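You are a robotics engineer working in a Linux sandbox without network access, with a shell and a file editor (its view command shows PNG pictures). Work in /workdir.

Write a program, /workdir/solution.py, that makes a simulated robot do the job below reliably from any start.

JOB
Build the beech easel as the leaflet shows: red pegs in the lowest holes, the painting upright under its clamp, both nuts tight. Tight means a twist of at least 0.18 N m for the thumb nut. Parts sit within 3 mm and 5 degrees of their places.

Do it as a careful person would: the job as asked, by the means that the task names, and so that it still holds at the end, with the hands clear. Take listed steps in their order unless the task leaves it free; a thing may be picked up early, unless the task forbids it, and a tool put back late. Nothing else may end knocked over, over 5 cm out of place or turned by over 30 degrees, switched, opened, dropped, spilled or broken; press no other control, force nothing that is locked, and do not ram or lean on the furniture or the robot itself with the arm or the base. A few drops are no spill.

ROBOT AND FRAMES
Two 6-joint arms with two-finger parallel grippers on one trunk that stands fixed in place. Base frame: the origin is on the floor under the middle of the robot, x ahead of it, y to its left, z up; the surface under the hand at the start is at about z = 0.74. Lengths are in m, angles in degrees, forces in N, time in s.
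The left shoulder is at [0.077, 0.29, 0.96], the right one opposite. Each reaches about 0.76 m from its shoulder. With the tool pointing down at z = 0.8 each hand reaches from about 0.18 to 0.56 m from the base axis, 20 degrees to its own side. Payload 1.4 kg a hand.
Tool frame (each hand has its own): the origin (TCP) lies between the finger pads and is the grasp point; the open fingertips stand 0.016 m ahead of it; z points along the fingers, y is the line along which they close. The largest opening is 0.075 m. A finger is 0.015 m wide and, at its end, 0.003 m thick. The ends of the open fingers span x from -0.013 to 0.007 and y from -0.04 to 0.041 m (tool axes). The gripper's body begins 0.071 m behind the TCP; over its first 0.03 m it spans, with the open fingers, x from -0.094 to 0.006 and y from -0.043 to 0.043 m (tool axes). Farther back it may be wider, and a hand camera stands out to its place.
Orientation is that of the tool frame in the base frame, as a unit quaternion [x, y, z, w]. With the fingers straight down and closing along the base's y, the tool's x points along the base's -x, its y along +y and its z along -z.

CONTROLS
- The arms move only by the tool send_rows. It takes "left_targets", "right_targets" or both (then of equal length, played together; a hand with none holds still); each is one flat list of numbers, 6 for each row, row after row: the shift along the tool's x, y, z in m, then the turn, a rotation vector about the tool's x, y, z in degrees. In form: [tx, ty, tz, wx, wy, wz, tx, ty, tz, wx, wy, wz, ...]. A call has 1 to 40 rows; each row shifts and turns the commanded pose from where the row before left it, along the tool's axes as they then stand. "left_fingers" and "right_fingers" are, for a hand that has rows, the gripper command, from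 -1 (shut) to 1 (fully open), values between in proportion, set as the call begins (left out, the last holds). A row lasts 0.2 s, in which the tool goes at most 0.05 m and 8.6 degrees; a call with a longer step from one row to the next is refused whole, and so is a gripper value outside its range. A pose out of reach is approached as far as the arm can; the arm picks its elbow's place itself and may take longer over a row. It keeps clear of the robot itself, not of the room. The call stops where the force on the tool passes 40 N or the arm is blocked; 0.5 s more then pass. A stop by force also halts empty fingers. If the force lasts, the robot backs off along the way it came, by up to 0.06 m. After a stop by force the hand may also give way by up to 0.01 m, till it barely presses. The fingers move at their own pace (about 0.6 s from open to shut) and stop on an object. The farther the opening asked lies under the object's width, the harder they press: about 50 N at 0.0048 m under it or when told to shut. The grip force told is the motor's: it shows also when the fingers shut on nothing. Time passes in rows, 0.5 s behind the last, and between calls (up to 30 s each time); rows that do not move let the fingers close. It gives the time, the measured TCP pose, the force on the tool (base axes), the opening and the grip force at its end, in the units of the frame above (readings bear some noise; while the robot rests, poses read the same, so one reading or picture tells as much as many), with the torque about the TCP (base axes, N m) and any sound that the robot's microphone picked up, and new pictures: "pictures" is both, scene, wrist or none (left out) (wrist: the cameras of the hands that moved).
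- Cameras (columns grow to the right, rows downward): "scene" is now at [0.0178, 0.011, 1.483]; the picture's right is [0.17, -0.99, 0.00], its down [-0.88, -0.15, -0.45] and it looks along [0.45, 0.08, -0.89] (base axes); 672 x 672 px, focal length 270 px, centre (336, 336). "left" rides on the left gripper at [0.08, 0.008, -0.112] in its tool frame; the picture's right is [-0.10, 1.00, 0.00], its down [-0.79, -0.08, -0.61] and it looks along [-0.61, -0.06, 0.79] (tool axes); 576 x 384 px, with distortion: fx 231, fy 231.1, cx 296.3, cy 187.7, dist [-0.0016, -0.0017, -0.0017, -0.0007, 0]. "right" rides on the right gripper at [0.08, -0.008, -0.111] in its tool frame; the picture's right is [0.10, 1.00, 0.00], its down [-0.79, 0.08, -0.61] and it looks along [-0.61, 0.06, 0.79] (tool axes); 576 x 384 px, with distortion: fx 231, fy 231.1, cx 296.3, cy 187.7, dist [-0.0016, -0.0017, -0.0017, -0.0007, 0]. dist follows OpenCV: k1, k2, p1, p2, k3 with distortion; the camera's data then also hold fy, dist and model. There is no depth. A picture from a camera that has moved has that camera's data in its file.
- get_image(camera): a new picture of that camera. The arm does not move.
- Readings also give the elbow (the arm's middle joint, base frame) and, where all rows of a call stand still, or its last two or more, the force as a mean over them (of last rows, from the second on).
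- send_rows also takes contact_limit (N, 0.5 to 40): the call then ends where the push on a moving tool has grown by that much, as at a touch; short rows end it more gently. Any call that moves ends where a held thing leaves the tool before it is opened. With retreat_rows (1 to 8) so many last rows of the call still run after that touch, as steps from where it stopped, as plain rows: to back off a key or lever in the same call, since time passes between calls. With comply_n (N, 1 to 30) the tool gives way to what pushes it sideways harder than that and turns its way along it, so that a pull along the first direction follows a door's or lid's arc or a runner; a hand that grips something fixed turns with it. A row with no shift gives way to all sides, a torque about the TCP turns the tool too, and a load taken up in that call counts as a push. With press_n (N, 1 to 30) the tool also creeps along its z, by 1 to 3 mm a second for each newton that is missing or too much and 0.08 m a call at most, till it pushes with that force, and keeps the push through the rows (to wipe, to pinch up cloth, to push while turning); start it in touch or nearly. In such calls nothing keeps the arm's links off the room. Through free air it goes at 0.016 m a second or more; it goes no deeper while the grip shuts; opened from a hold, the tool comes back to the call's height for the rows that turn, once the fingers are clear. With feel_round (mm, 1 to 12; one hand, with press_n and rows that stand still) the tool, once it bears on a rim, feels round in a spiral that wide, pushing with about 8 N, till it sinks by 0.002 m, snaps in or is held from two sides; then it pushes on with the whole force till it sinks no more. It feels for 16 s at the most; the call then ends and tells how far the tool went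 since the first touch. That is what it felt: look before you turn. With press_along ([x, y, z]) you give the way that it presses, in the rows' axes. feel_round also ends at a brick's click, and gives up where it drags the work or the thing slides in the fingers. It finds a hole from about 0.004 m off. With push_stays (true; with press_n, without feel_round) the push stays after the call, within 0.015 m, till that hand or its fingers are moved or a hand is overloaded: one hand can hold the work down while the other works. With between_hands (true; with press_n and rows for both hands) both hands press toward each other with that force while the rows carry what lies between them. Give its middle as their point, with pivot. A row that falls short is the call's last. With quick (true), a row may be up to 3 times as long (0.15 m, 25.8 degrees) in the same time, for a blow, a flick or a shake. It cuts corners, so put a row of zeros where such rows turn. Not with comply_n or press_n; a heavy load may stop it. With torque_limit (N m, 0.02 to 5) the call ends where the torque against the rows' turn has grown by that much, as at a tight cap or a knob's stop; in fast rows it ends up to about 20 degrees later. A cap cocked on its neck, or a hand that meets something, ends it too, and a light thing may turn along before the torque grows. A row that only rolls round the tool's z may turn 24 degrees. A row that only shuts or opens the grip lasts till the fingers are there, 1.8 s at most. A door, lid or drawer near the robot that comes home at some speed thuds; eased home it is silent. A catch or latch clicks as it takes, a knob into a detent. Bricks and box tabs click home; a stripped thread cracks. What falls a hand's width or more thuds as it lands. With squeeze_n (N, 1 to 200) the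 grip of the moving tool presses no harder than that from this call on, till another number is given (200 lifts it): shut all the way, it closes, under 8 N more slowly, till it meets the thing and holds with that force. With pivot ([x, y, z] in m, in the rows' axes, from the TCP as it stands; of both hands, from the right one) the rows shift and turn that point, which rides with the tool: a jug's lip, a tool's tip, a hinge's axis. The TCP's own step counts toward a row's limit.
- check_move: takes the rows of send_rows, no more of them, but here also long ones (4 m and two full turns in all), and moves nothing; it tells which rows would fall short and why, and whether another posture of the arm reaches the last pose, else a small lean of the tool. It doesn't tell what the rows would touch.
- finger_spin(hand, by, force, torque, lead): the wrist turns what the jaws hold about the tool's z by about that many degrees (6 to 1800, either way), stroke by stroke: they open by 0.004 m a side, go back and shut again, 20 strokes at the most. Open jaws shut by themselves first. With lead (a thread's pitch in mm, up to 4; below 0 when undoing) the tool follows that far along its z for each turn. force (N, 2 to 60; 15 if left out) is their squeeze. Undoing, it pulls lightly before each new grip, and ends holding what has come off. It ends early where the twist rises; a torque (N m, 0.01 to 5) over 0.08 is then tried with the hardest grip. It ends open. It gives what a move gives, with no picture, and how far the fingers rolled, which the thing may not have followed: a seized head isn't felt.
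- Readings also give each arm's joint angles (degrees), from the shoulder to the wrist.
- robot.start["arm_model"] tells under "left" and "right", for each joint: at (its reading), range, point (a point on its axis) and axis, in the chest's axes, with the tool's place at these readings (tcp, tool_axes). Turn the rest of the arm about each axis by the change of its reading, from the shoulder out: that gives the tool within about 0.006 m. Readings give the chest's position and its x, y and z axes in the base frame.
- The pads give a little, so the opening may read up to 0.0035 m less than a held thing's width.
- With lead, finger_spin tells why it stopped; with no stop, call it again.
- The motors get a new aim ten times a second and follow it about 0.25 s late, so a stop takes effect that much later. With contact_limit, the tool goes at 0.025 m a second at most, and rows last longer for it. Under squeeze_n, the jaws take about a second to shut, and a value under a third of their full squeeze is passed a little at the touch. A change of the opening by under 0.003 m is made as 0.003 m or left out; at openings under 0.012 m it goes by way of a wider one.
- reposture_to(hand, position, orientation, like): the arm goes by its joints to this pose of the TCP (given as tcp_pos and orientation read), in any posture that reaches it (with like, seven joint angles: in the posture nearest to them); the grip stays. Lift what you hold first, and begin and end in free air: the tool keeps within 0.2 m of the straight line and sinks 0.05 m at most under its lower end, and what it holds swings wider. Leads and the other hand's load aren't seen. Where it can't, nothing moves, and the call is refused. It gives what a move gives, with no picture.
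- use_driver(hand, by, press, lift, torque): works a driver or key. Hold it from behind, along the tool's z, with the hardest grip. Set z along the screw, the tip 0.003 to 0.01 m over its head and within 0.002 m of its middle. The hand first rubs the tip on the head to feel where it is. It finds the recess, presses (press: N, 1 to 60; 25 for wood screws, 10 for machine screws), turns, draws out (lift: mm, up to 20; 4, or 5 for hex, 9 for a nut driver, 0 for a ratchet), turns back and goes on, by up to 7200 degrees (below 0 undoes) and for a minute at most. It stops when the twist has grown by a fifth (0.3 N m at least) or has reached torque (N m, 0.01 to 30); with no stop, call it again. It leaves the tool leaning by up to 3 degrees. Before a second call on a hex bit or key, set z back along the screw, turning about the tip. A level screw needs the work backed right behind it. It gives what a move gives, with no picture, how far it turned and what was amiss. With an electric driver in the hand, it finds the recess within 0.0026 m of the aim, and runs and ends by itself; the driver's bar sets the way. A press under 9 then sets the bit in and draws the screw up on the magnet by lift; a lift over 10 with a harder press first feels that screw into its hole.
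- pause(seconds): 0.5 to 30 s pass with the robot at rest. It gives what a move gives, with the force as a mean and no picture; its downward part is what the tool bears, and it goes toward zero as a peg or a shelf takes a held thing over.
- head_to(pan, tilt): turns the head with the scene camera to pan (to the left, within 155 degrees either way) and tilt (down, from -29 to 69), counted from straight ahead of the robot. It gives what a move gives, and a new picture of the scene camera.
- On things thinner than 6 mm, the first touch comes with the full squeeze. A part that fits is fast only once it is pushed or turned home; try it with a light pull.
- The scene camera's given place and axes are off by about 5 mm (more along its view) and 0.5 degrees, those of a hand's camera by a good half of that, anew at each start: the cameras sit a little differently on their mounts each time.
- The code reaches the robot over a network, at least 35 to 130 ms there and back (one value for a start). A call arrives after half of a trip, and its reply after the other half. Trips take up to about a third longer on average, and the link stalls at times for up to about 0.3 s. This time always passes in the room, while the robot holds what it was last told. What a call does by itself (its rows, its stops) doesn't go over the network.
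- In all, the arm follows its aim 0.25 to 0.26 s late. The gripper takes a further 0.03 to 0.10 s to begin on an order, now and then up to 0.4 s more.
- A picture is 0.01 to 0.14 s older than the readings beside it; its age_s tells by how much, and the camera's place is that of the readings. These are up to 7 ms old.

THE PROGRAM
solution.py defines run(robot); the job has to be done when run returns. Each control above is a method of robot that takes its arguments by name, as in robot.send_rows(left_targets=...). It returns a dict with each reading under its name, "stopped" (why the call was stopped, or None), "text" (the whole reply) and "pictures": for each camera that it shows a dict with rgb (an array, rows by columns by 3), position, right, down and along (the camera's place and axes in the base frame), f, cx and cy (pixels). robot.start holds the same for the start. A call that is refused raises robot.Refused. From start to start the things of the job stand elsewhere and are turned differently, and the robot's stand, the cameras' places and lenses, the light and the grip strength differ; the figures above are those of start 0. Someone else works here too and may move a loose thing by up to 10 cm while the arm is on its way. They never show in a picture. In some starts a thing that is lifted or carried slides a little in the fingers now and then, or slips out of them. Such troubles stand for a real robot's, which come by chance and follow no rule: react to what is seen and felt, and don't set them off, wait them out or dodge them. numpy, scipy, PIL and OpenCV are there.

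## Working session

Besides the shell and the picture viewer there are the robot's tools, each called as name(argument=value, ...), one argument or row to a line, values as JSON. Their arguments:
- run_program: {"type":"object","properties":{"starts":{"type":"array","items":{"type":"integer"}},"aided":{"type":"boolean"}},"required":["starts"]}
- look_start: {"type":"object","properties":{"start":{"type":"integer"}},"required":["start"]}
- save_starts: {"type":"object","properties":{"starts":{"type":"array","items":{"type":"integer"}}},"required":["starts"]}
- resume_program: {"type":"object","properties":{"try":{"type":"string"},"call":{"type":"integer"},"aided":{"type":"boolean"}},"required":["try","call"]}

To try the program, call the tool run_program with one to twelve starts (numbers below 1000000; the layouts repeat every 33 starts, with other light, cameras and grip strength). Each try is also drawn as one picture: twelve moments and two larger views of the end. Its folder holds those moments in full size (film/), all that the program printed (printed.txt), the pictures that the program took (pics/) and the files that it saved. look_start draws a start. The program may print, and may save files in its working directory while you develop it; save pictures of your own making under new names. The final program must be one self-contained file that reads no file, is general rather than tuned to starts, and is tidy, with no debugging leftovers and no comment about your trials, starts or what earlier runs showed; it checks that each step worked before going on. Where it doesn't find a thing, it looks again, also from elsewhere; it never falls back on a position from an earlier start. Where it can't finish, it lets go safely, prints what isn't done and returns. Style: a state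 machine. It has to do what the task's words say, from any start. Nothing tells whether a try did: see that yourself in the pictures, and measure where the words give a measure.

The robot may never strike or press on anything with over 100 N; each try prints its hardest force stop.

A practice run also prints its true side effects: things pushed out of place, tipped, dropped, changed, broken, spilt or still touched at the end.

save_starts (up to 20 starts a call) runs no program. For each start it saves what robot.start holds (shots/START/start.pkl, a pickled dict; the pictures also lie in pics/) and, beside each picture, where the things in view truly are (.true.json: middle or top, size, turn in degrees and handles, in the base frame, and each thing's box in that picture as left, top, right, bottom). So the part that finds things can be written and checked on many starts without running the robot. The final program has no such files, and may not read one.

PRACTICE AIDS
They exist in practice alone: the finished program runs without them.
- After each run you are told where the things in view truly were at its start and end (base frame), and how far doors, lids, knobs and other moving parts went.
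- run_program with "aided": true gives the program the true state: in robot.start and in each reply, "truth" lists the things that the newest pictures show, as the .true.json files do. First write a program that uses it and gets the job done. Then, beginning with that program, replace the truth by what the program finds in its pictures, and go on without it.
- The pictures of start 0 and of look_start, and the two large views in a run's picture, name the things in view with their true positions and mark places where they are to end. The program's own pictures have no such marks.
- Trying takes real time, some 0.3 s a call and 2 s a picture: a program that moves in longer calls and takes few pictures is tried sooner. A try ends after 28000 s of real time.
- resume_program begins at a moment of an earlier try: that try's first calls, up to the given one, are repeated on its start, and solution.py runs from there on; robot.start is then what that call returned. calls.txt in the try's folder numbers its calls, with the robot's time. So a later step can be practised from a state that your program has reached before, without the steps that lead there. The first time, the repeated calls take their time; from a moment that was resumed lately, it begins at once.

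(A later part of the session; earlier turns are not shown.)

```bash
cd /workdir; cat dev/parts.py dev/world.py
```

```text
# ---------------------------------------------------------------- the easel's parts (mm)
# The easel's frame is its sill's: x to the right, y to the back, z up from the table.

SPAN = 56.0
POSTS_Y = -36.3
PITCH, THREAD = 1.0, 5.6
TIGHT = 0.32
HOVER = 0.007


def pair(half_x, *rest):
    """A box at each of the easel's two sides."""
    return [(x - half_x, x + half_x, *rest) for x in (-SPAN, SPAN)]


def place(x, y, z):
    return shift(x * MM, y * MM, z * MM)


@dataclass(eq=False)
class Kind:
    """A kind of part: its looks, its bulk, where it may be gripped, and where it belongs."""
    name: str
    shape: Shape
    bulk: list
    grips: list
    seats: list
    entry: float
    spins: np.ndarray = None
    rest: np.ndarray = None
    way_in: tuple = (0, 0, -1)
    squeeze: float = 60.0
    give: float = 0.3
    round: bool = False
    spot: tuple = (0, 0, 0)
    view: tuple = (0, 0, 0)
    mouths: tuple = ((0, 0, 0),)
    taker: str = None
    front: tuple = (0, 0, 0)
    squashed: Shape = None
    play: tuple = (0.4, 0.4, 0.5, 0.5, 0.5)

    def __post_init__(self):
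        self.shape.done()
        self.bulk = np.array(self.bulk, float).reshape(-1, 3, 2) * MM
        self.spins = SAME[None] if self.spins is None else self.spins
        self.rest = SAME if self.rest is None else self.rest
        self.entry *= MM
        self.way_in, self.view, self.front = np.array(self.way_in, float), np.array(self.view), np.array(self.front)
        self.play = np.r_[np.array([*self.play[:2], 0.15]) * MM, np.radians(self.play[2:])]
        self.spot, self.mouths = np.array(self.spot) * MM, np.array(self.mouths) * MM
        self.mouth = self.mouths.mean(0)


def painting_shape(half):
    shape = Shape('canvas').block([(-70, 70, -half, half, 0, 100)])
    for band, low, high in (('meadow', 0.2, 26), ('trees', 26, 68), ('sky', 68, 99.8)):
        shape.solid(corners((-69.8, 69.8, -half - 0.05, -half + 0.1, low, high)), band)
    return shape


def make_kinds():
    half_turn, any_turn = rz(np.array([0, 180])), rz(np.arange(0, 360, 15))
    sill = Shape('beech').block([(-100, 100, -14, 14, 0, 28)], pair(12.6, -14, 14, 13.9, 28))
    foot = Shape('beech').block([(-12, 12, -83, 83, 0, 28)], [
        (-12, 12, -69.85, -52.65, 15.8, 28), (-12, 12, 38.7, 67.9, 0, 14.3), (-6.3, 6.3, 7.55, 26.45, 5, 28)])
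    rail = Shape('beech').block([(-85, 85, -8, 8, 0, 28), (-26, 26, -54, -8, 0, 11.8)], pair(12.6, -8, 8, 0, 12.3))
    rail.rod((0, -31, 11.8), (0, -31, 20), 20, 'brass').disc((0, -31, 20), UP, 17.7, 'unknown')
    upright = Shape('beech').block([(-6, 6, -9, 9, -21, 0)])
    upright.hull(rectangle(9, 12, 0) + rectangle(9, 12, 196.2) + rectangle(5, 7.7, 200.3))
    upright.rod((0, 0, 200), (0, 0, 222), 2.8, 'steel', rims=(1,))
    for z, s in itertools.product((22, 44, 66), (-1, 1)):
        upright.disc((0, 12 * s, z), (0, s, 0), 4.1)
    peg = Shape('red').hull([(8.66 * math.cos(t), y, 8.66 * math.sin(t))
                             for t in (np.arange(8) + 0.5) * math.pi / 4 for y in (-16, 0)])
    peg.rod((0, 0, 0), (0, 22, 0), 3.7, rims=(1,))
    ledge_bulk = [(-90, 90, -38, 18, 0, 16), (-90, 90, -38, -32.3, 16, 23)]
    ledge = Shape('beech').block(ledge_bulk, pair(9.8, -12.6, 12.6, 0, 16))
    clamp = Shape('walnut').block([(-74, 74, -38, 18, 6.3, 22), (-74, 74, -38, -32.5, 0, 6.3),
                                   (-30, 30, 0, 18, 0, 6.3)], pair(9.8, -12.6, 12.6, 6.3, 22))
    head = Shape('beech').block([(-80, 80, -12, 12, 0, 12)])
    for x in (-SPAN, SPAN):
        head.disc((x, 0, 12), UP, 3.55).disc((x, 0, 0), -UP, 3.55)
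    nut = Shape('black').rod((0, 0, 6.4), (0, 0, 19), 13.7).rod((0, 0, 0), (0, 0, 6.4), 7.1, rims=(0,))
    cup = Shape('steel').rod((0, 0, 0), (0, 0, 33.9), 16, 'mirror', rims=()).disc((0, 0, 33.9), UP, 15.6, 'steel')

    posts = [(-SPAN, 0, 0), (SPAN, 0, 0)]

    def both(y, z):
        return [place(x, y, z) for x in (-SPAN, SPAN)]

    return [
        Kind('sill', sill, [(-100, 100, -14, 14, 0, 28)],
             [(-43, 43, -14, 14, 0, 28), (69, 100, -14, 14, 0, 28), (-100, -69, -14, 14, 0, 28)], [SAME], 0, half_turn),
        Kind('foot', foot, [(-12, 12, -83, 83, 0, 28)],
             [(-12, 12, -83, 38, 0, 28), (-12, 12, 68, 83, 0, 28)], both(-53.3, 0), 28, spot=(0, 18, 0), view=(0, 1, 0),
             mouths=[(0, 53.3, 0)], play=(0.3, 0.3, 0.1, 0.2, 1.3)),
        Kind('dipper rail', rail, [(-85, 85, -8, 8, 0, 28), (-26, 26, -54, -8, 0, 12), (-11, 11, -51, -11, 12, 20),
                                   (-19, 19, -44, -18, 12, 20)],
             [(x - 8, x + 8, -8, 8, 12, 28) for x in (-30, -25, 25, 30)] + [(x - 8, x + 8, -8, 8, 0, 28) for x in (-79, 79)],
             [place(0, -114.55, 3.5)], 24.5, mouths=posts, taker='foot', play=(1.5, 0.5, 1.0, 0.1, 0.4)),
        Kind('upright', upright, [(-6, 6, -9, 9, -21, 0), (-9, 9, -12, 12, 0, 200), (-3, 3, -3, 3, 200, 222)],
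             [(-9, 9, -12, 12, 4, 196)], both(POSTS_Y, 28), 21, half_turn, rx(-90),
             spot=(0, 0, 55), view=(0, 0, -1), mouths=[(0, 0, -21)], taker='foot', play=(0.6, 0.5, 0.3, 0.3, 1.2)),
        Kind('peg', peg, [(-8, 8, -16, 0, -8, 8), (-4, 4, 0, 22, -4, 4)],
             [(-8, 8, -16, -4, -8, 8), (-8, 8, -19, -7, -8, 8)],
             both(POSTS_Y - 12, 50), 22, ry(np.arange(0, 360, 45)), way_in=(0, 1, 0), spot=(0, -8, 0),
             view=(0, 1, 0), mouths=[(0, 22, 0)], taker='upright', front=(0, -16, -3), play=(0.6, 0.8, 1.5, 3, 1.5)),
        Kind('ledge', ledge, ledge_bulk, [(-90, 90, -38, 18, 0, 16)], [place(0, POSTS_Y, 57.8)], 192.2, mouths=posts, taker='upright', play=(0.7, 0.5, 1.5, 0.3, 0.4)),
        Kind('painting', painting_shape(8), [(-70, 70, -8, 8, 0, 100)], [(-70, 70, -8, 8, 83, 100)],
             [place(0, POSTS_Y - 21.8, 73.8)], 7, squeeze=20, give=1.2, mouths=posts, taker='ledge',
             front=(0, -6.5, 70), play=(1.5, 1.2, 1.0, 0.3, 0.8), squashed=painting_shape(6.25).done()),
        Kind('clamp', clamp, [(-74, 74, -38, 18, 0, 22)], [(-74, 74, -38, 18, 4, 22)],
             [place(0, POSTS_Y, 167.5)], 76.2, mouths=posts, taker='upright', play=(0.8, 0.8, 1.5, 0.5, 0.4)),
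        Kind('head rail', head, [(-80, 80, -12, 12, 0, 12)], [(-80, 80, -12, 12, 0, 12)],
             [place(0, POSTS_Y, 228.2)], 21.8, half_turn, mouths=posts, taker='upright', play=(1.0, 1.0, 0.3, 0.2, 0.7)),
        Kind('nut', nut, [(-14, 14, -14, 14, 0, 19)], [(-14, 14, -7, 7, 3, 19)], both(POSTS_Y, 240.2), 9.8, any_turn,
             round=True, taker='upright', play=(0.8, 0.8, 0.5, 0.5, 0)),
        Kind('cup', cup, [(-16, 16, -16, 16, 0, 34)], [(-16, 16, -7, 7, 12, 34)], [place(0, -145.55, 15.3)], 8.2,
             any_turn, squeeze=12, round=True, taker='dipper rail', play=(1.5, 1.2, 0.5, 0.5, 0))]


ORDER = make_kinds()
KINDS = {kind.name: kind for kind in ORDER}


def resting(kind, up):
    """The pose of a part that lies on the table with its middle over the origin and the given direction up."""
    up = unit(np.array(up, float))
    x = np.eye(3)[np.abs(up).argmin()]
    T = at(np.zeros(3), np.array([x, np.cross(up, x), up]))
    return shift(*-apply(T, kind.shape.middle)[:2], TABLE_Z - apply(T, np.vstack(kind.shape.corners))[:, 2].min()) @ T


def upward_axis(T):
    k = int(np.abs(T[2, :3]).argmax())
    return tuple(np.eye(3)[k] * np.sign(T[2, k]) + 0.0)


# ---------------------------------------------------------------- the gripper (mm, in the tool's frame)

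FINGER_Z = np.array([16, 8, 0, -10, -20, -38, -52, -66.0])
FINGER_BACK = np.array([-5, -11, -18, -28, -38, -60, -90, -92.0])
FINGER_OUTSIDE = np.array([2.2, 3.2, 4.5, 7.0, 10.2, 17.2, 21.5, 25.0])
FINGER_FRONT = 7.0
FULL_OPENING = 0.075


def finger_shape():
    """The finger on the side of +y, from its pad."""
    shape = Shape('black')
    rings = [[(x, y, z) for x in (FINGER_FRONT, back) for y in (0, outside)]
             for z, back, outside in zip(FINGER_Z, FINGER_BACK, FINGER_OUTSIDE)]
    for a, b in zip(rings, rings[1:]):
        shape.solid(a + b)
    return shape.edge([ring[1] for ring in rings[-2::-1]] + [ring[0] for ring in rings[:3]]).done()


def palm_shape():
    shape = Shape('black')
    shape.solid(corners((-94, 7, -45, 45, -84, -61)))
    shape.solid(corners((-73, -15, -29, 29, -190, -84)))
    return shape.done()


FINGER, PALM = finger_shape(), palm_shape()
MIRROR = np.diag([1.0, -1.0, 1.0, 1.0])
TABLE = Shape('table').block([(100, 1100, -700, 700, -30, -0.1)]).done()

PLATE = Shape('black').block([(-80, 165, -410, 410, 820, 890)]).done()

# ---------------------------------------------------------------- the world as believed

CELL = 0.0025
MAP = np.stack(np.broadcast_arrays(np.arange(0.1, 1.0, CELL)[:, None], np.arange(-0.8, 0.8, CELL), TABLE_Z), -1)


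def read_pose(reply, hand):
    return at(reply[hand + '_tcp_pos'], Rotation.from_quat(reply[hand + '_orientation']).as_matrix())


def read_angles(reply, hand):
    """The six joint readings, with their rounding evened out by the read pose."""
    q = np.array(reply[hand + '_joint angles'])[[0, 1, 3, 4, 5, 6]]
    T, J = fk(hand, q), joint_twists(hand, q)
    J = np.vstack([T[:3, :3].T @ (J[:3] + np.cross(J[3:].T, T[:3, 3]).T), T[:3, :3].T @ J[3:]])
    weight = np.repeat([3.5, 0.9], 3)
    wanted = np.r_[twist(T, read_pose(reply, hand)) * weight, np.zeros(6)]
    return q + np.degrees(np.linalg.lstsq(np.vstack([J * weight[:, None], np.eye(6)]), wanted, rcond=None)[0])


class Part(Frame):
    """One part: loose on the table, in a hand or built in, once it has been found.

    It is `upset` if it may have tumbled, `shy` if only a hand's camera made it out, `sure` once its fit has been checked.
    """

    def __init__(self, belief, kind):
        super().__init__(belief)
        self.kind, self.seat, self.moves = kind, None, 0
        self.found = self.upset = self.shy = self.sure = False

    def lay(self, T, doubt):
        self.found, self.seat, self.sure = True, None, False
        self.fix(None, T, doubt, apply(T, self.kind.shape.middle))

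    def shape(self):
        """What the part looks like now: a soft one is thinner between the fingers."""
        return isinstance(self.parent, Tool) and self.kind.squashed or self.kind.shape

    def middle(self):
        return apply(self.pose(), self.kind.shape.middle)

    def play(self):
        """How far the part may be shifted unnoticed: in the fingers, on the table or in its seat."""
        if isinstance(self.parent, Tool):
            return spread((3, self.kind.give, 3), (self.kind.give, 5, self.kind.give))
        if self.parent:
            return 1.5 * self.kind.play if self.sure else spread(1.5, 2)
        return on_table(5, 0 if self.kind.round else 3)

    def loose(self):
        return self.found and self.seat is None and self.parent is None

    def overturned(self):
        return (self.kind.spins[:, :3, :3] @ upward_axis(self.pose()) @ upward_axis(self.kind.rest)).max() < 0.9

    def lose(self):
        """Notes that the part has got away, and may have tumbled."""
        self.lay(self.pose(), on_table(20, 20))
        self.found, self.upset = False, True


class World:
    def __init__(self, start):
        self.belief = Belief()
        self.tools = {hand: Tool(self.belief, hand, read_angles(start, hand)) for hand in HANDS}
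        self.opening = {hand: start[hand + '_opening'] for hand in HANDS}
        self.cameras = {'scene': Frame(self.belief)}
        for hand in HANDS:
            mount = inv(read_pose(start, hand)) @ Picture(start['pictures'][hand]).read_pose
            self.cameras[hand] = Frame(self.belief).fix(self.tools[hand], mount, spread(2.2, 0.3))
        self.parts = [Part(self.belief, kind) for kind in KINDS.values() for _ in kind.seats]
        self.sill = self.parts[0]
        self.furniture, self.support = Obstacles(), {}
        self.table = np.minimum(0.15 - np.abs(MAP[..., 0] - 0.48), 0.45 - np.abs(MAP[..., 1]))

    def table_room(self, points):
        """How far points lie within the edges of the table's free top."""
        cells = np.clip(np.rint((points - MAP[0, 0])[..., :2] / CELL), 0, np.subtract(self.table.shape, 1)).astype(int)
        return self.table[cells[..., 0], cells[..., 1]]

    def read(self, reply):
        for hand in HANDS:
            self.tools[hand].moved(read_angles(reply, hand))
            self.opening[hand] = reply[hand + '_opening']

    def aim_head(self, picture):
        self.cameras['scene'].fix(None, picture.read_pose, spread(5, 0.5))

    def jolt(self, drift):
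        """Notes that the easel has been dragged by about so much, and that its joints may have given."""
        drift = drift * [1, 1, 0]
        self.sill.nominal, self.sill.pivot = at(drift) @ self.sill.nominal, self.sill.pivot + drift
        self.sill.stir(on_table(2, 1.2))
        for part in self.parts[1:]:
            if part.seat is not None:
                self.belief.fade(part.slots, 0.7, 0.7 * part.kind.play)

    def swivel(self, point, degrees):
        """Notes that the easel may have turned by about so much round an upright axis through a point."""
        turn = np.zeros(len(self.belief.mean))
        turn[self.sill.slots] = np.r_[np.cross(UP, self.sill.pose()[:3, 3] - point), UP] * math.radians(degrees)
        self.belief.covariance = self.belief.covariance + np.outer(turn, turn)
        self.jolt(np.zeros(3))

    def free(self, part):
        """Whether a part lies by itself, so that someone may have moved it."""
        return part.loose() or part is self.sill and part.parent is None and all(p.seat is None for p in self.parts[1:])

    def held(self, hand):
        return next((part for part in self.parts if part.found and part.parent is self.tools[hand]), None)

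    def scenery(self):
        things = [(TABLE, shift(z=TABLE_Z), None)]
        things += [(part.shape(), part.pose(), part) for part in self.parts if part.found]
        for hand, tool in self.tools.items():
            T, pad = tool.pose(), shift(y=self.opening[hand] / 2)
            things += [(FINGER, T @ pad, tool), (FINGER, T @ MIRROR @ pad, tool), (PALM, T, None)]
        return things

    def fit(self, picture, camera, chosen, loosened=()):
        """Fits the chosen frames, allowing that some (frame, times its play) have been shifted."""
        covariance = self.belief.covariance
        for frame, scale in loosened:
            frame.stir(scale * frame.play())
        fit = Fit(picture, self.cameras[camera], self.scenery, chosen)
        self.belief.covariance = covariance
        return fit

    def misplaced(self, fit, share=0.2):
        """Whether less than a share shows of the easel, where much of it should be in view."""
        built = [part for part in fit.chosen if part.seat is not None]
        seen = sum(fit.seen[part] for part in built)
        return len(built) > 3 and seen > 60 and sum(fit.seen[part] * fit.support[part] for part in built) < share * seen

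    def relocate(self, picture, camera, fit):
        """Searches round about for an easel that has slid away; tells whether it was found."""
        mean = self.belief.mean
        for step in np.vstack([np.zeros(3), apply(rz(np.arange(0, 360, 60)), 0.025 * X)]):
            self.belief.mean = mean.copy()
            self.belief.mean[self.sill.slots[:3]] += step
            other = self.fit(picture, camera, fit.chosen, [(self.sill, 2.5)])
            self.belief.mean = other.mean
            found, self.belief.mean = self.sill.pose(), mean
            if not self.misplaced(other, 0.5) and other.total() > 1.5 * fit.total():
                self.sill.fix(None, found, on_table(2, 1))
                return True
        return False

    def regain(self, picture, camera, part):
        """Searches for a long part that has slid far along itself or swung round in the fingers; tells whether it was found."""
        belief, T, ratings = self.belief, part.local(), []
        before = part.nominal, part.pivot, belief.mean, belief.covariance
        along = np.eye(3)[(part.kind.shape.hi - part.kind.shape.lo).argmax()]
        poses = [T] + list(T @ at(np.outer(np.r_[-80:0:20, 20:81:20], along) * MM))
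        for pose in poses + list(ry(np.r_[-80:0:20, 20:81:20]) @ T) * (part.parent is not None):
            part.fix(part.parent, pose, 1.5 * part.play(), np.zeros(3) if part.parent else apply(pose, part.kind.shape.middle))
            fit = self.fit(picture, camera, [part])
            belief.mean = fit.mean
            ratings.append((fit.seen[part] * (1.5 * fit.support[part] - 0.5), fit.support[part], fit.seen[part], part.local(), part.pivot))
            part.nominal, part.pivot, belief.mean, belief.covariance = before
        rating, support, _, pose, pivot = max(ratings, key=lambda rated: rated[0])
        better = rating > ratings[0][0] + 0.2 * ratings[0][2] + 4 and support > min(0.6, max(0.42, ratings[0][1] + 0.2))
        found = better and (np.array(gap(pose, T)) > (0.012, 12)).any()
        if found:
            part.fix(part.parent, pose, 0.5 * part.play(), pivot)
        return found

    def look(self, picture, camera):
        """Learns from a picture; gives, for each part in view, the share of its edges that were found."""
        chosen = [part for part in self.parts if part.found]
        fit, loosened = self.fit(picture, camera, chosen), []
        if camera in HANDS and self.misplaced(fit) and self.relocate(picture, camera, fit):
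            fit = self.fit(picture, camera, chosen)
        if camera in HANDS and fit.total() < 0.65 * sum(fit.seen.values()):
            other = self.fit(picture, camera, chosen, [(self.tools[camera], 1)])
            if other.total() > 1.2 * fit.total() + 3:
                fit, loosened = other, [(self.tools[camera], 1)]
        eye = self.cameras[camera].pose()[:3, 3]
        edge_on = [part for part in chosen if part.kind.name == 'painting' and part.parent and abs(apply(inv(part.pose()), eye)[1]) < 0.03]
        for part, scale in itertools.product([part for part in chosen if part not in edge_on], (1, 3.5)):
            watched = scale == 1 and (part.parent and part.seat is None or part is self.sill)
            anchored = part.sure or part.loose() and part.kind.name != 'painting'
            if fit.seen[part] > 8 and fit.support[part] < (0.93 if watched else 0.5 if scale == 1 or not anchored else 0):
                other = self.fit(picture, camera, chosen, loosened + [(part, scale)])
                gain = other.total() - fit.total() - 0.5 * max(other.surprise() - fit.surprise(), 0)
                if gain > 2 + 0.04 * scale * fit.seen[part] and other.support[part] > 0.4:
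                    fit, loosened = other, loosened + [(part, scale)]
        support = {part: fit.support[part] for part in chosen if fit.seen[part] > 8}
        shown = self.held(OTHER[camera]) if camera in HANDS else None
        share = fit.support[shown] if fit.seen.get(shown, 0) > 3 else 1
        if min(support.values(), default=1) < 0.25:
            fit = self.fit(picture, camera, [part for part in chosen if support.get(part, 1) >= 0.25], loosened)
        fit.accept()
        if share < 0.35:
            fit = self.fit(picture, camera, [shown], [(shown, 1)])
            if fit.support[shown] > share + 0.22:
                fit.accept()
        self.support = support
        return support
```

```bash
cd /workdir; sed -n 760,900p dev/builder.py; cat dev/view.py; cat dev/mk.py; cat dev/e13.py; cat dev/sheet.py
```

```text
        move = self.move
        for hand in HANDS:
            self.arms.rebase(hand)
        if move is None:
            return self.search
        hand, part = move.hand, move.part
        with contextlib.suppress(Trouble):
            self.unbrace()
            self.park(OTHER[hand])
        move.watched, self.pending = False, None if move is self.pending else self.pending
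        if self.world.held(hand) and not self.empty():
            return self.let_go if self.entered() else self.put_down
        if self.world.held(hand):
            part.lose()
        elif part.seat is None and part.found:
            self.planner.failed.append((hand, self.grip_pose()))
        if gap(self.world.tools[hand].pose(), self.grip_pose())[0] < 0.06 and move.grasp.width:
            self.arms.grip(hand, np.clip(self.world.opening[hand] + 0.008, *sorted(map(self.opening, (0, 1)))))
        self.move = None
        with contextlib.suppress(Trouble):
            self.back_off(hand)
        self.arms.rebase(hand)
        if part.seat is not None and not part.sure and part is not self.world.sill:
            self.move = move
            self.look(self.arms.robot.get_image(camera=hand), hand)
            return self.check
        if part.found or not move.tried or gap(self.world.tools[hand].pose(), self.target(move) @ move.grasp.poses)[0] > 0.07:
            return self.search
        self.move = move
        return self.recheck

    def put_down(self):
        move, hand = self.move, self.move.hand
        if move.tried:
            back, move.tried = -self.planner.easel()[:3, :3] @ move.part.kind.way_in, []
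            self.look(self.arms.glide(hand, at(0.015 * back) @ self.world.tools[hand].pose(), stride=0.004, pictures='wrist'), hand)
        if move.seat is None:
            move.shunned.append(move.target)
        grip = inv(move.part.local())
        swung = gap(grip, move.grasp.poses)[1] > 20
        move.grasp = replace(move.grasp, poses=at(grip[:3, 3], move.grasp.poses[:3, :3]))
        place = self.planner.put_down(move)
        if place is None:
            raise Trouble(f'there is no place to put the {move.part.kind.name} down')
        move.target, move.seat, move.slack, move.tipped = place, None, (move.slack[0], Planner.SLACKS[1]), swung
        return self.shed if swung else self.lay

    def shed(self):
        """Sets down a part that has swung round in the fingers, so that the table turns it back."""
        move, part = self.move, self.move.part
        pose = move.target @ move.grasp.poses
        self.reach(move.hand, shift(z=0.02 - over_table(carried(pose @ part.local(), part_balls(part.kind)))) @ pose, [])
        self.arms.glide(move.hand, shift(z=0.002) @ pose, stride=0.005, learn=False)
        return self.release

    def finish(self):
        self.overview()
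        return self.report

    def give_up(self):
        """Sets down what is held as well as can be, and takes the hands away."""
        with contextlib.suppress(Trouble):
            state = self.recover() if any(map(self.world.held, HANDS)) else None
            while state in (self.put_down, self.lay, self.shed, self.let_go, self.release):
                state = state()
        for hand in HANDS:
            with contextlib.suppress(Trouble):
                if self.world.held(hand):
                    self.world.held(hand).lose()
                    self.arms.grip(hand, FULL_OPENING)
                self.park(hand)
        return self.report

    def report(self):
        undone = [part.kind.name for part in self.world.parts if part.seat is None] + self.flaws
        undone += [f'{part.kind.name} (may not be pushed home)' for part in self.pokes_left]
        undone += [f'{self.pending.part.kind.name} (is not fast)'] if self.pending else []
        print(f'Not done: {", ".join(undone)}.' if undone else 'Done: the easel is built.')


def run(robot):
    Builder(robot).run()
import os; os.environ['MODS']=' '.join(m for m in 'head kin shapes parts eye belief space world finder grasps routes planner arms builder dbg harness'.split() if os.path.exists(f'/workdir/dev/{m}.py'))
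from lib import *
from crop import sheet
import sys
_R={}
def RUN(r):
    if r not in _R: _R[r]=load(r)
    return _R[r]
def looked(r,n,k=0):
    n,cam,st,pic,truth=[l for l in RUN(r)['looks'] if l[0]==n][k]
    return thaw(st),cam,unpack(pic),truth
def mark(r,n): return thaw([v for k,v in RUN(r)['marks'].items() if k[0]==n][-1])
def show(r,n,z=2,box=None,k=0,raw=False):
    b,cam,pic,truth=looked(r,n,k); w=b.world; P=Picture(pic)
    if raw:
        x0,y0,x1,y1=box or (0,0,P.width,P.height)
        return cv2.resize((255*(P.rgb[y0:y1,x0:x1,::-1]/255)**0.8).astype(np.uint8),None,fx=z,fy=z,interpolation=cv2.INTER_CUBIC)
    w.look(P,cam); w.belief.covariance=w.belief.covariance*1e-6; f=w.fit(P,cam,[p for p in w.parts if p.found]); return overlay(f,z,box)
if __name__=='__main__':
    r=sys.argv[1]; raw='raw' in sys.argv; ns=[int(a) for a in sys.argv[2:] if a.isdigit()]
    zoom='zoom' in sys.argv
    sheet([show(r,n,*( (3,(180,60,420,260)) if zoom else (1.4 if len(ns)>1 else 2,None)),raw=raw) for n in ns],min(len(ns),2))
"""mk.py EXP [run call state]: builds solution.py from the modules, the harness and an experiment file."""
import sys,pickle,base64
MODS='head kin shapes parts eye belief space world finder grasps routes planner arms builder'.split()
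import os
src=''.join(open(f'/workdir/dev/{m}.py').read() for m in MODS if os.path.exists(f'/workdir/dev/{m}.py'))
if sys.argv[1]=='final':
    import re
    src=re.sub(r'    def (note|tell|note_poke)\(self[^\n]*\n        pass\n\n','',src)
    src=re.sub(r'\n *(self\.(note|tell|note_poke)\(|part\.quality = )[^\n]*','',src)
else:
    src+=open('/workdir/dev/dbg.py').read()+open('/workdir/dev/harness.py').read()+open(f'/workdir/dev/{sys.argv[1]}.py').read()
    if len(sys.argv)>2:
        from view import RUN; marks=RUN(sys.argv[2])['marks']
        keys=[k for k in marks if k[0]==int(sys.argv[3]) and (len(sys.argv)<5 or k[1]==sys.argv[4])]
        print(keys[0]); src+='\nRESUME=(%d,%r)\n'%(keys[0][0],base64.b64encode(marks[keys[0]]))
open('/workdir/solution.py','w').write(src)
class E(Dev):
    TROUBLES=9; MAXTIME=6300; MAXCALLS=2400
    forced=None
    def screw(self):
        if self.forced is None: self.forced=int(self.world.cameras['left'].nominal[0,3]*1e6+self.planner.site[0,3]*1e3)%3==0
        if self.forced is True and self.move.turned>700:
            print('FORCED'); self.forced=1; self.planner.site=shift(x=-0.012)@self.planner.site; self.move.retakes=max(self.move.retakes,1)
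            return self.let_go
        return super().screw()
    def choose(self):
        if self.forced==1 and self.forced is not True and self.planner.next_kind() is KINDS['cup'] and not any(self.pokes_left.values()) and not self.pending:
            print('FORCED inspect'); self.forced=0; self.move=None; return self.inspect
        return super().choose()
def run(robot): launch(robot,E)
"""sheet.py RUN a b [cams] [cols] [step]: contact sheet of a run's pictures whose numbers lie in a..b -> /tmp/a.png"""
import sys,glob,os,json,numpy as np
from PIL import Image,ImageDraw
r=sys.argv[1]; a,b=map(int,sys.argv[2:4]); cams=sys.argv[4].split(',') if len(sys.argv)>4 else ['left','right','scene']
cols=int(sys.argv[5]) if len(sys.argv)>5 else 4; step=int(sys.argv[6]) if len(sys.argv)>6 else 1
fs=sorted((int(os.path.basename(f).split('_')[0]),f) for f in glob.glob(f'/workdir/runs/{r}/pics/*.png'))
fs=[(n,f) for n,f in fs if a<=n<=b and f[:-4].split('_')[-1] in cams][::step][:24]
W=1440//cols; H=W*2//3; S=Image.new('RGB',(W*cols,H*((len(fs)+cols-1)//cols)))
for i,(n,f) in enumerate(fs):
    im=Image.open(f)
    if 'scene' in f: im=im.crop((126,170,546,450))
    im=im.resize((W,H),Image.LANCZOS); j=json.load(open(f[:-4]+'.json'))
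    d=ImageDraw.Draw(im); d.rectangle((0,0,W,12),fill='black'); d.text((2,0),os.path.basename(f)[:-4]+' '+str(np.round(j.get('position',[]),2))+' t=%s'%j.get('time_s',''),fill='yellow')
    S.paste(im,(i%cols*W,i//cols*H))
S.save('/tmp/a.png'); print([n for n,f in fs])
```

```bash
cd /workdir; ls runs/053_start102 | head -20; wc runs/053_start{102,112,101,82,113}/out.txt; grep -n "Trouble\|hand:" runs/053_start102/out.txt | head -100
```

```text
calls.txt
film
film.png
log.stream
out.txt
pics
printed.txt
solution.py
  1567  16081  82452 runs/053_start102/out.txt
  1414  13939  71390 runs/053_start112/out.txt
   937   6911  38509 runs/053_start101/out.txt
  1161  11984  62567 runs/053_start82/out.txt
   441   4580  23050 runs/053_start113/out.txt
  5520  53495 277968 total
7:Right hand: move the ledge.
19:Right hand: move the clamp.
31:Right hand: move the nut.
43:Right hand: move the cup.
50:Trouble: the right arm stopped: stopped in row 5 (right hand): the held thing left the tool; the commanded pose is now the measured one.
58:Right hand: fit the sill.
70:Right hand: move the foot.
82:Right hand: fit the foot.
195:Left hand: move the foot.
207:Right hand: fit the foot.
309:Right hand: move the ledge.
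321:Right hand: move the dipper rail.
333:Right hand: fit the dipper rail.
407:Left hand: move the upright.
419:Right hand: fit the upright.
492:Trouble: the right arm cannot reach there.
499:Left hand: move the upright.
511:Right hand: fit the upright.
518:Trouble: the right arm stopped: stopped in row 5 (right hand): the held thing left the tool; the commanded pose is now the measured one.
524:Right hand: fit the upright.
558:Left hand: move the peg.
570:Right hand: fit the peg.
614:Right hand: haul the easel back.
628:Right hand: push the peg home.
640:Left hand: move the peg.
652:Right hand: fit the peg.
689:Right hand: fit the ledge.
763:Left hand: move the painting.
775:Right hand: fit the painting.
809:Right hand: push the painting home.
818:Right hand: fit the clamp.
868:Right hand: push the painting home.
878:Right hand: push the painting home.
891:Right hand: push the painting home.
903:Left hand: move the head rail.
915:Right hand: fit the head rail.
946:Right hand: push the peg home.
956:Right hand: push the peg home.
965:Right hand: fit the nut.
1058:Right hand: haul the easel back.
1072:Right hand: haul the easel back.
1086:Right hand: haul the easel back.
1100:Right hand: fit the nut.
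1172:Right hand: push the peg home.
1181:Right hand: haul the easel back.
1196:Right hand: push the peg home.
1208:Right hand: haul the easel back.
1223:Right hand: push the peg home.
1236:Right hand: push the peg home.
1249:Right hand: push the peg home.
1259:Right hand: push the peg home.
1272:Right hand: push the peg home.
1285:Right hand: push the peg home.
1297:Right hand: fit the nut.
1487:Right hand: push the peg home.
1497:Right hand: push the peg home.
1510:Right hand: push the peg home.
1520:Right hand: push the peg home.
1547:Trouble: no way to take the cup.
```

```bash
cd /workdir; sed -n 558,700p runs/053_start102/out.txt | cut -c1-200
```

```text
Left hand: move the peg.
#579 1261s approach peg left seat None
  look#581 peg:0.84 err [-2.1 -1.7  0.1] sill [10.  1. -0.]
  look#582 peg:0.79 err [-2.1 -1.7  0.1] sill [10.  1. -0.]
#582 1270s take peg left seat None
  settle 1.9 1.1 [-0.6 -0.4  0.6  0.7  0.2 -0.2]
  look#586 peg:0.84 err [-2.  -1.2 -0.4] sill [10.  1. -0.]
#586 1277s lay peg left seat None
  look#587 peg:0.84 err [-3.2 -0.4 -4. ] sill [10.  1. -0.]
#588 1284s release peg left seat None
  look#591 peg:0.83 err [-2.6 -2.1  0.2] sill [10.  1. -0.]
#591 1288s choose 
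Right hand: fit the peg.
#592 1295s approach peg right seat 0
  look#595 peg:0.72 pain:0.34 err [-2.  -1.9  0.2] sill [10.  1. -0.]
  look#596 peg:0.53 err [-1.9 -1.8  0.2] sill [10.  1. -0.]
#596 1312s take peg right seat 0
  settle 2.7 1.5 1.4 1.4 0.8 [-0.3  0.3  0.5 -0.   0.3 -0.1]
  look#603 peg:0.33 err [-1.1 -1.4  1. ] sill [10.  1. -0.]
#603 1324s offer peg right seat 0
  look#604 upri:0.39 peg:0.51 err [ 1.1  1.4 -1. ] sill [10.  1. -0.]
#604 1333s look_on peg right seat 0
  eye2#606 peg:0.46 clam:0.39 err [ 0.7 -1.3 -0.1] sill [10.  1. -0.]
#606 1345s align peg right seat 0
  look#608 peg:0.42 err [ 0.5 -0.8  0.3] sill [10.  1. -0.]
  eye2#609 peg:0.39 clam:0.32 err [ 0.5 -0.9  0.4] sill [10.  1. -0.]
#609 1351s insert peg right seat 0
   #613 r0 0 -24 -3.3 / -24 0 0  at 0.1 -23.8 -2.6 / -23.9 -0.2 1.1  F -0 -0 -1
  look#614 peg:0.38 err [-0.2 -0.8  0.7] sill [10.  1. -0.]
  eye2#615 peg:0.54 err [-0.2 -0.9  0.8] sill [10.  1. -0.]
   #619 r0 0 -24 -3.3 / -24 0 0  at -0.6 -24 -2.9 / -23.7 0.1 0.7  F -0 -1 -1
   #621 r0 0 -19 -3.3 / -24 0 0  at 0.1 -20.3 -3.3 / -22.2 1.7 0.6  F -0 -1 0
   #622 r0 0 -17.3 -1 / -24 0 0  at -0.7 -19.6 -2.3 / -22.1 1.2 0.6  F -0 -1 -0
   #623 r0 0 -16.3 1.2 / -24 0 0  at -0.5 -17.7 -0 / -21.6 0.5 0.5  F -1 1 -2
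   #624 r0 0 -14.5 1.2 / -13.2 0 0  at -0.5 -16 -0.2 / -13.3 0.2 0  F -0 -1 -1
   #625 r0 0 -11.5 0.5 / -2.4 0 0  at 1.1 -14.3 -0.6 / -2.3 0 -0.5  F 0 0 -1
  look#626 peg:0.56 err [ 1.9  0.4 -1.9] sill [ 9.  2. -0.]
  eye2#627 peg:0.21 err [ 2.   0.4 -1.9] sill [10.  2. -0.]
   #627 r0 SEEN h=12.7  at 3.8 -12.2 -4.5 / -7.1 -0.3 -4.4  F -0 -0 -1
#627 1382s slide peg right seat 0
#627 1382s seat peg right seat 0
  look#628 peg:0.61 err [ 2.5  2.4 -1.5] sill [ 9.  1. -0.]
  eye2#629 peg:0.42 err [ 2.7 -1.  -0.9] sill [ 9.  2. -0.]
   #629 r0 SEEN h=7.2  at 2.8 -7.2 -2.4 / 0 -0.5 0.4  F -1 -2 -2
  look#630 peg:0.61 err [ 1.2  1.1 -1.3] sill [ 9.  0. -0.]
  eye2#631 peg:0.47 err [ 1.4 -0.  -1.1] sill [ 9.  2. -0.]
   #631 r0 SEEN h=6.6  at 2.2 -6.6 -1.8 / 0 0.6 2.2  F 0 0 -1
  look#632 peg:0.61 err [ 1.4  0.5 -0.5] sill [ 9.  0. -0.]
  eye2#633 peg:0.42 err [ 1.2  0.1 -0.3] sill [10.  1. -0.]
   #633 r0 SEEN h=6.4  at 1.8 -6.4 -0.9 / 0.9 1 3  F -0 -0 -2
#633 1396s let_go peg right seat 0
#633 1396s release peg right seat 0
  look#636 peg:0.61 err [ 1.3  6.9 -1.8] sill [ 9.  1. -0.]
#636 1403s check peg right seat 0
  eye2#637 peg:0.60 clam:0.19 err [0.6 1.4 0. ] sill [10.  1. -0.]
#637 1403s choose 
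Right hand: haul the easel back.
#638 1414s approach dipper rail right seat 0
  look#641 dipp:0.84 peg:0.09 err [ 0.3 -0.3 -0.1] sill [10.  1. -0.]
  look#642 dipp:0.83 peg:0.10 err [ 0.3 -0.3 -0.1] sill [10.  1. -0.]
#642 1428s take dipper rail right seat 0
  settle 1.1 [-0.2  0.5  1.  -0.  -0.1 -0. ]
  settle 3.1 2.2 0.9 [ 0.1 -0.1  0.6 -0.3  0.6  0.1]
#646 1436s drag dipper rail right seat 0
  look#648 foot:0.37 dipp:0.74 peg:0.08 err [ 0.4  0.2 -0.8] sill [10.  0.  0.]
#648 1441s release dipper rail right seat 0
  look#651 dipp:0.82 peg:0.08 err [ 0.4  0.2 -0.8] sill [10.  0.  0.]
#651 1447s check dipper rail right seat 0
#651 1447s choose 
#651 1447s tend 
Right hand: push the peg home.
  look#655 peg:0.61 err [-0.6  1.4  0.2] sill [11. -3. -0.]
#656 1464s brace peg right seat 0
  eye2#659 dipp:0.33 err [0.3 0.7 0.1] sill [10.  1.  0.]
  eye2#660 dipp:0.34 err [0.2 0.7 0.2] sill [10.  1.  0.]
#662 1485s poke peg right seat 0
  look#663 peg:0.60 err [ 1.   2.  -0.1] sill [10.  0.  0.]
   poke #667 tip [-1.1 -9.9 -0.6] out 4.2 BRACED F [0. 1. 0.]
  look#669 peg:0.30 err [ 1.   1.2 -0. ] sill [9. 1. 0.]
   poke #669 tip [-0.1  2.6  9. ] out 0.0 BRACED F [ 0. -3.  2.]
  look#671 peg:0.51 err [0.  2.  0.2] sill [10.  0.  0.]
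#673 1507s choose 
Left hand: move the peg.
#674 1514s approach peg left seat None
  look#678 peg:0.91 err [-3.2 -1.6 -0.1] sill [10.  1.  0.]
  look#679 peg:0.86 err [-3.2 -1.6 -0.1] sill [10.  1.  0.]
#679 1528s take peg left seat None
  settle 1.2 [-0.3 -0.   1.   0.2 -0.5  0. ]
  look#682 peg:0.79 err [-2.3 -1.2 -1.3] sill [10.  1.  0.]
#682 1534s lay peg left seat None
  look#683 peg:0.85 err [-2.5  0.4 -2.9] sill [10.  1.  0.]
#684 1543s release peg left seat None
  look#687 peg:0.85 err [-2.3 -0.  -0. ] sill [10.  1.  0.]
#687 1548s choose 
Right hand: fit the peg.
#688 1553s approach peg right seat 1
  look#691 peg:0.54 pain:0.29 head:0.26 err [-3.3 -1.  -0. ] sill [10.  1.  0.]
  look#692 peg:0.48 pain:0.33 err [-3.4 -0.9 -0. ] sill [10.  1.  0.]
#692 1569s take peg right seat 1
  settle 3.5 1.0 [ 0.8  0.1  0.2  0.3  0.4 -0.1]
  look#696 peg:0.90 pain:0.35 head:0.30 err [-3.9 -0.6 -4.5] sill [10.  1.  0.]
#696 1576s offer peg right seat 1
  look#699 peg:0.48 head:0.40 err [-1.5  2.7 -3.3] sill [10.  1.  0.]
#699 1596s look_on peg right seat 1
  eye2#701 peg:0.55 clam:0.35 err [ 1.2  0.2 -0.1] sill [10.  1.  0.]
#701 1614s align peg right seat 1
  look#703 peg:0.28 err [ 0.1 -0.6  0.1] sill [10.  1.  0.]
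  eye2#704 peg:0.38 peg:0.77 clam:0.38 err [ 0.1 -0.6  0.1] sill [10.  1.  0.]
#704 1620s insert peg right seat 1
   #708 r0 0 -24 -3.3 / -24 0 0  at 0.3 -24.5 -3.7 / -22.6 0.9 -2.2  F -2 -1 0
  look#709 upri:0.37 peg:0.24 err [-0.4  0.3  0.1] sill [10.  1.  0.]
  eye2#710 peg:0.37 peg:0.72 clam:0.33 err [-0.3 -0.1  0.2] sill [10.  2.  0.]
   #713 r0 0 -24 -3.3 / -24 0 0  at 0.4 -24.1 -3.3 / -21.6 0.2 -1.6  F -1 0 1
   #715 r0 0 -19 -3.3 / -24 0 0  at 0.2 -20.7 -3.7 / -20.7 -0.9 -0.8  F -0 -1 -0
   #716 r0 0 -17.3 -1 / -24 0 0  at -1 -19.1 -2.1 / -24.6 -0 0.1  F -2 -1 -1
   #717 r0 0 -16.3 1.2 / -24 0 0  at 0.1 -17.2 0.6 / -22.8 0.2 0.2  F -2 -1 -1
   #718 r0 0 -14.5 1.2 / -13.2 0 0  at -1.1 -15.2 0.1 / -13.6 0.4 0  F -0 -0 -1
   #719 r0 0 -11.5 0.5 / -2.4 0 0  at -1.3 -12.2 -0.4 / -2.5 0.5 -0.2  F -0 0 0
  look#720 peg:0.44 head:0.40 err [ 0.5 -0.2  0.1] sill [10.  1.  0.]
  eye2#721 peg:0.35 peg:0.79 clam:0.37 err [ 0.7  0.1 -0.1] sill [10.  2.  0.]
   #721 r0 SEEN h=12.3  at 0.6 -12.1 -0.3 / -2.6 0.1 -0.5  F -1 0 -1
#721 1651s slide peg right seat 1
#721 1651s seat peg right seat 1
  look#722 upri:0.31 peg:0.53 err [ 0.6 -0.8  0.2] sill [10.  2.  0.]
  eye2#723 peg:0.39 peg:0.66 clam:0.38 err [ 0.7 -0.6  0.2] sill [10.  2.  0.]
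   #723 r0 SEEN h=0.5  at 0.4 -0.5 0.8 / -0.2 -0.4 0.1  F -1 -0 -0
#723 1658s release peg right seat 1
  look#726 peg:0.39 head:0.40 err [ 1.6 -0.3 -0.6] sill [10.  2.  0.]
#726 1664s check peg right seat 1
  eye2#727 peg:0.37 peg:0.89 err [ 1.6  0.1 -0.6] sill [10.  2.  0.]
#727 1664s choose 
Right hand: fit the ledge.
#729 1682s approach ledge right seat 0
  look#731 ledg:0.80 err [ 2.2 -1.3  0.3] sill [10.  2.  0.]
  look#732 ledg:0.82 err [ 2.3 -1.4  0.3] sill [10.  2.  0.]
#732 1693s take ledge right seat 0
  settle 2.1 1.0 [-0.3  0.9  0.   0.1 -0.3  0. ]
  look#736 ledg:0.76 err [ 1.4 -1.9  1. ] sill [10.  2.  0.]
#736 1701s offer ledge right seat 0
  look#738 ledg:0.62 err [ 2.5 -0.3  0.1] sill [10.  2.  0.]
#738 1715s look_on ledge right seat 0
  eye2#740 ledg:0.62 err [ 1.1 -0.3  0.9] sill [10.  2.  0.]
#740 1727s align ledge right seat 0
```

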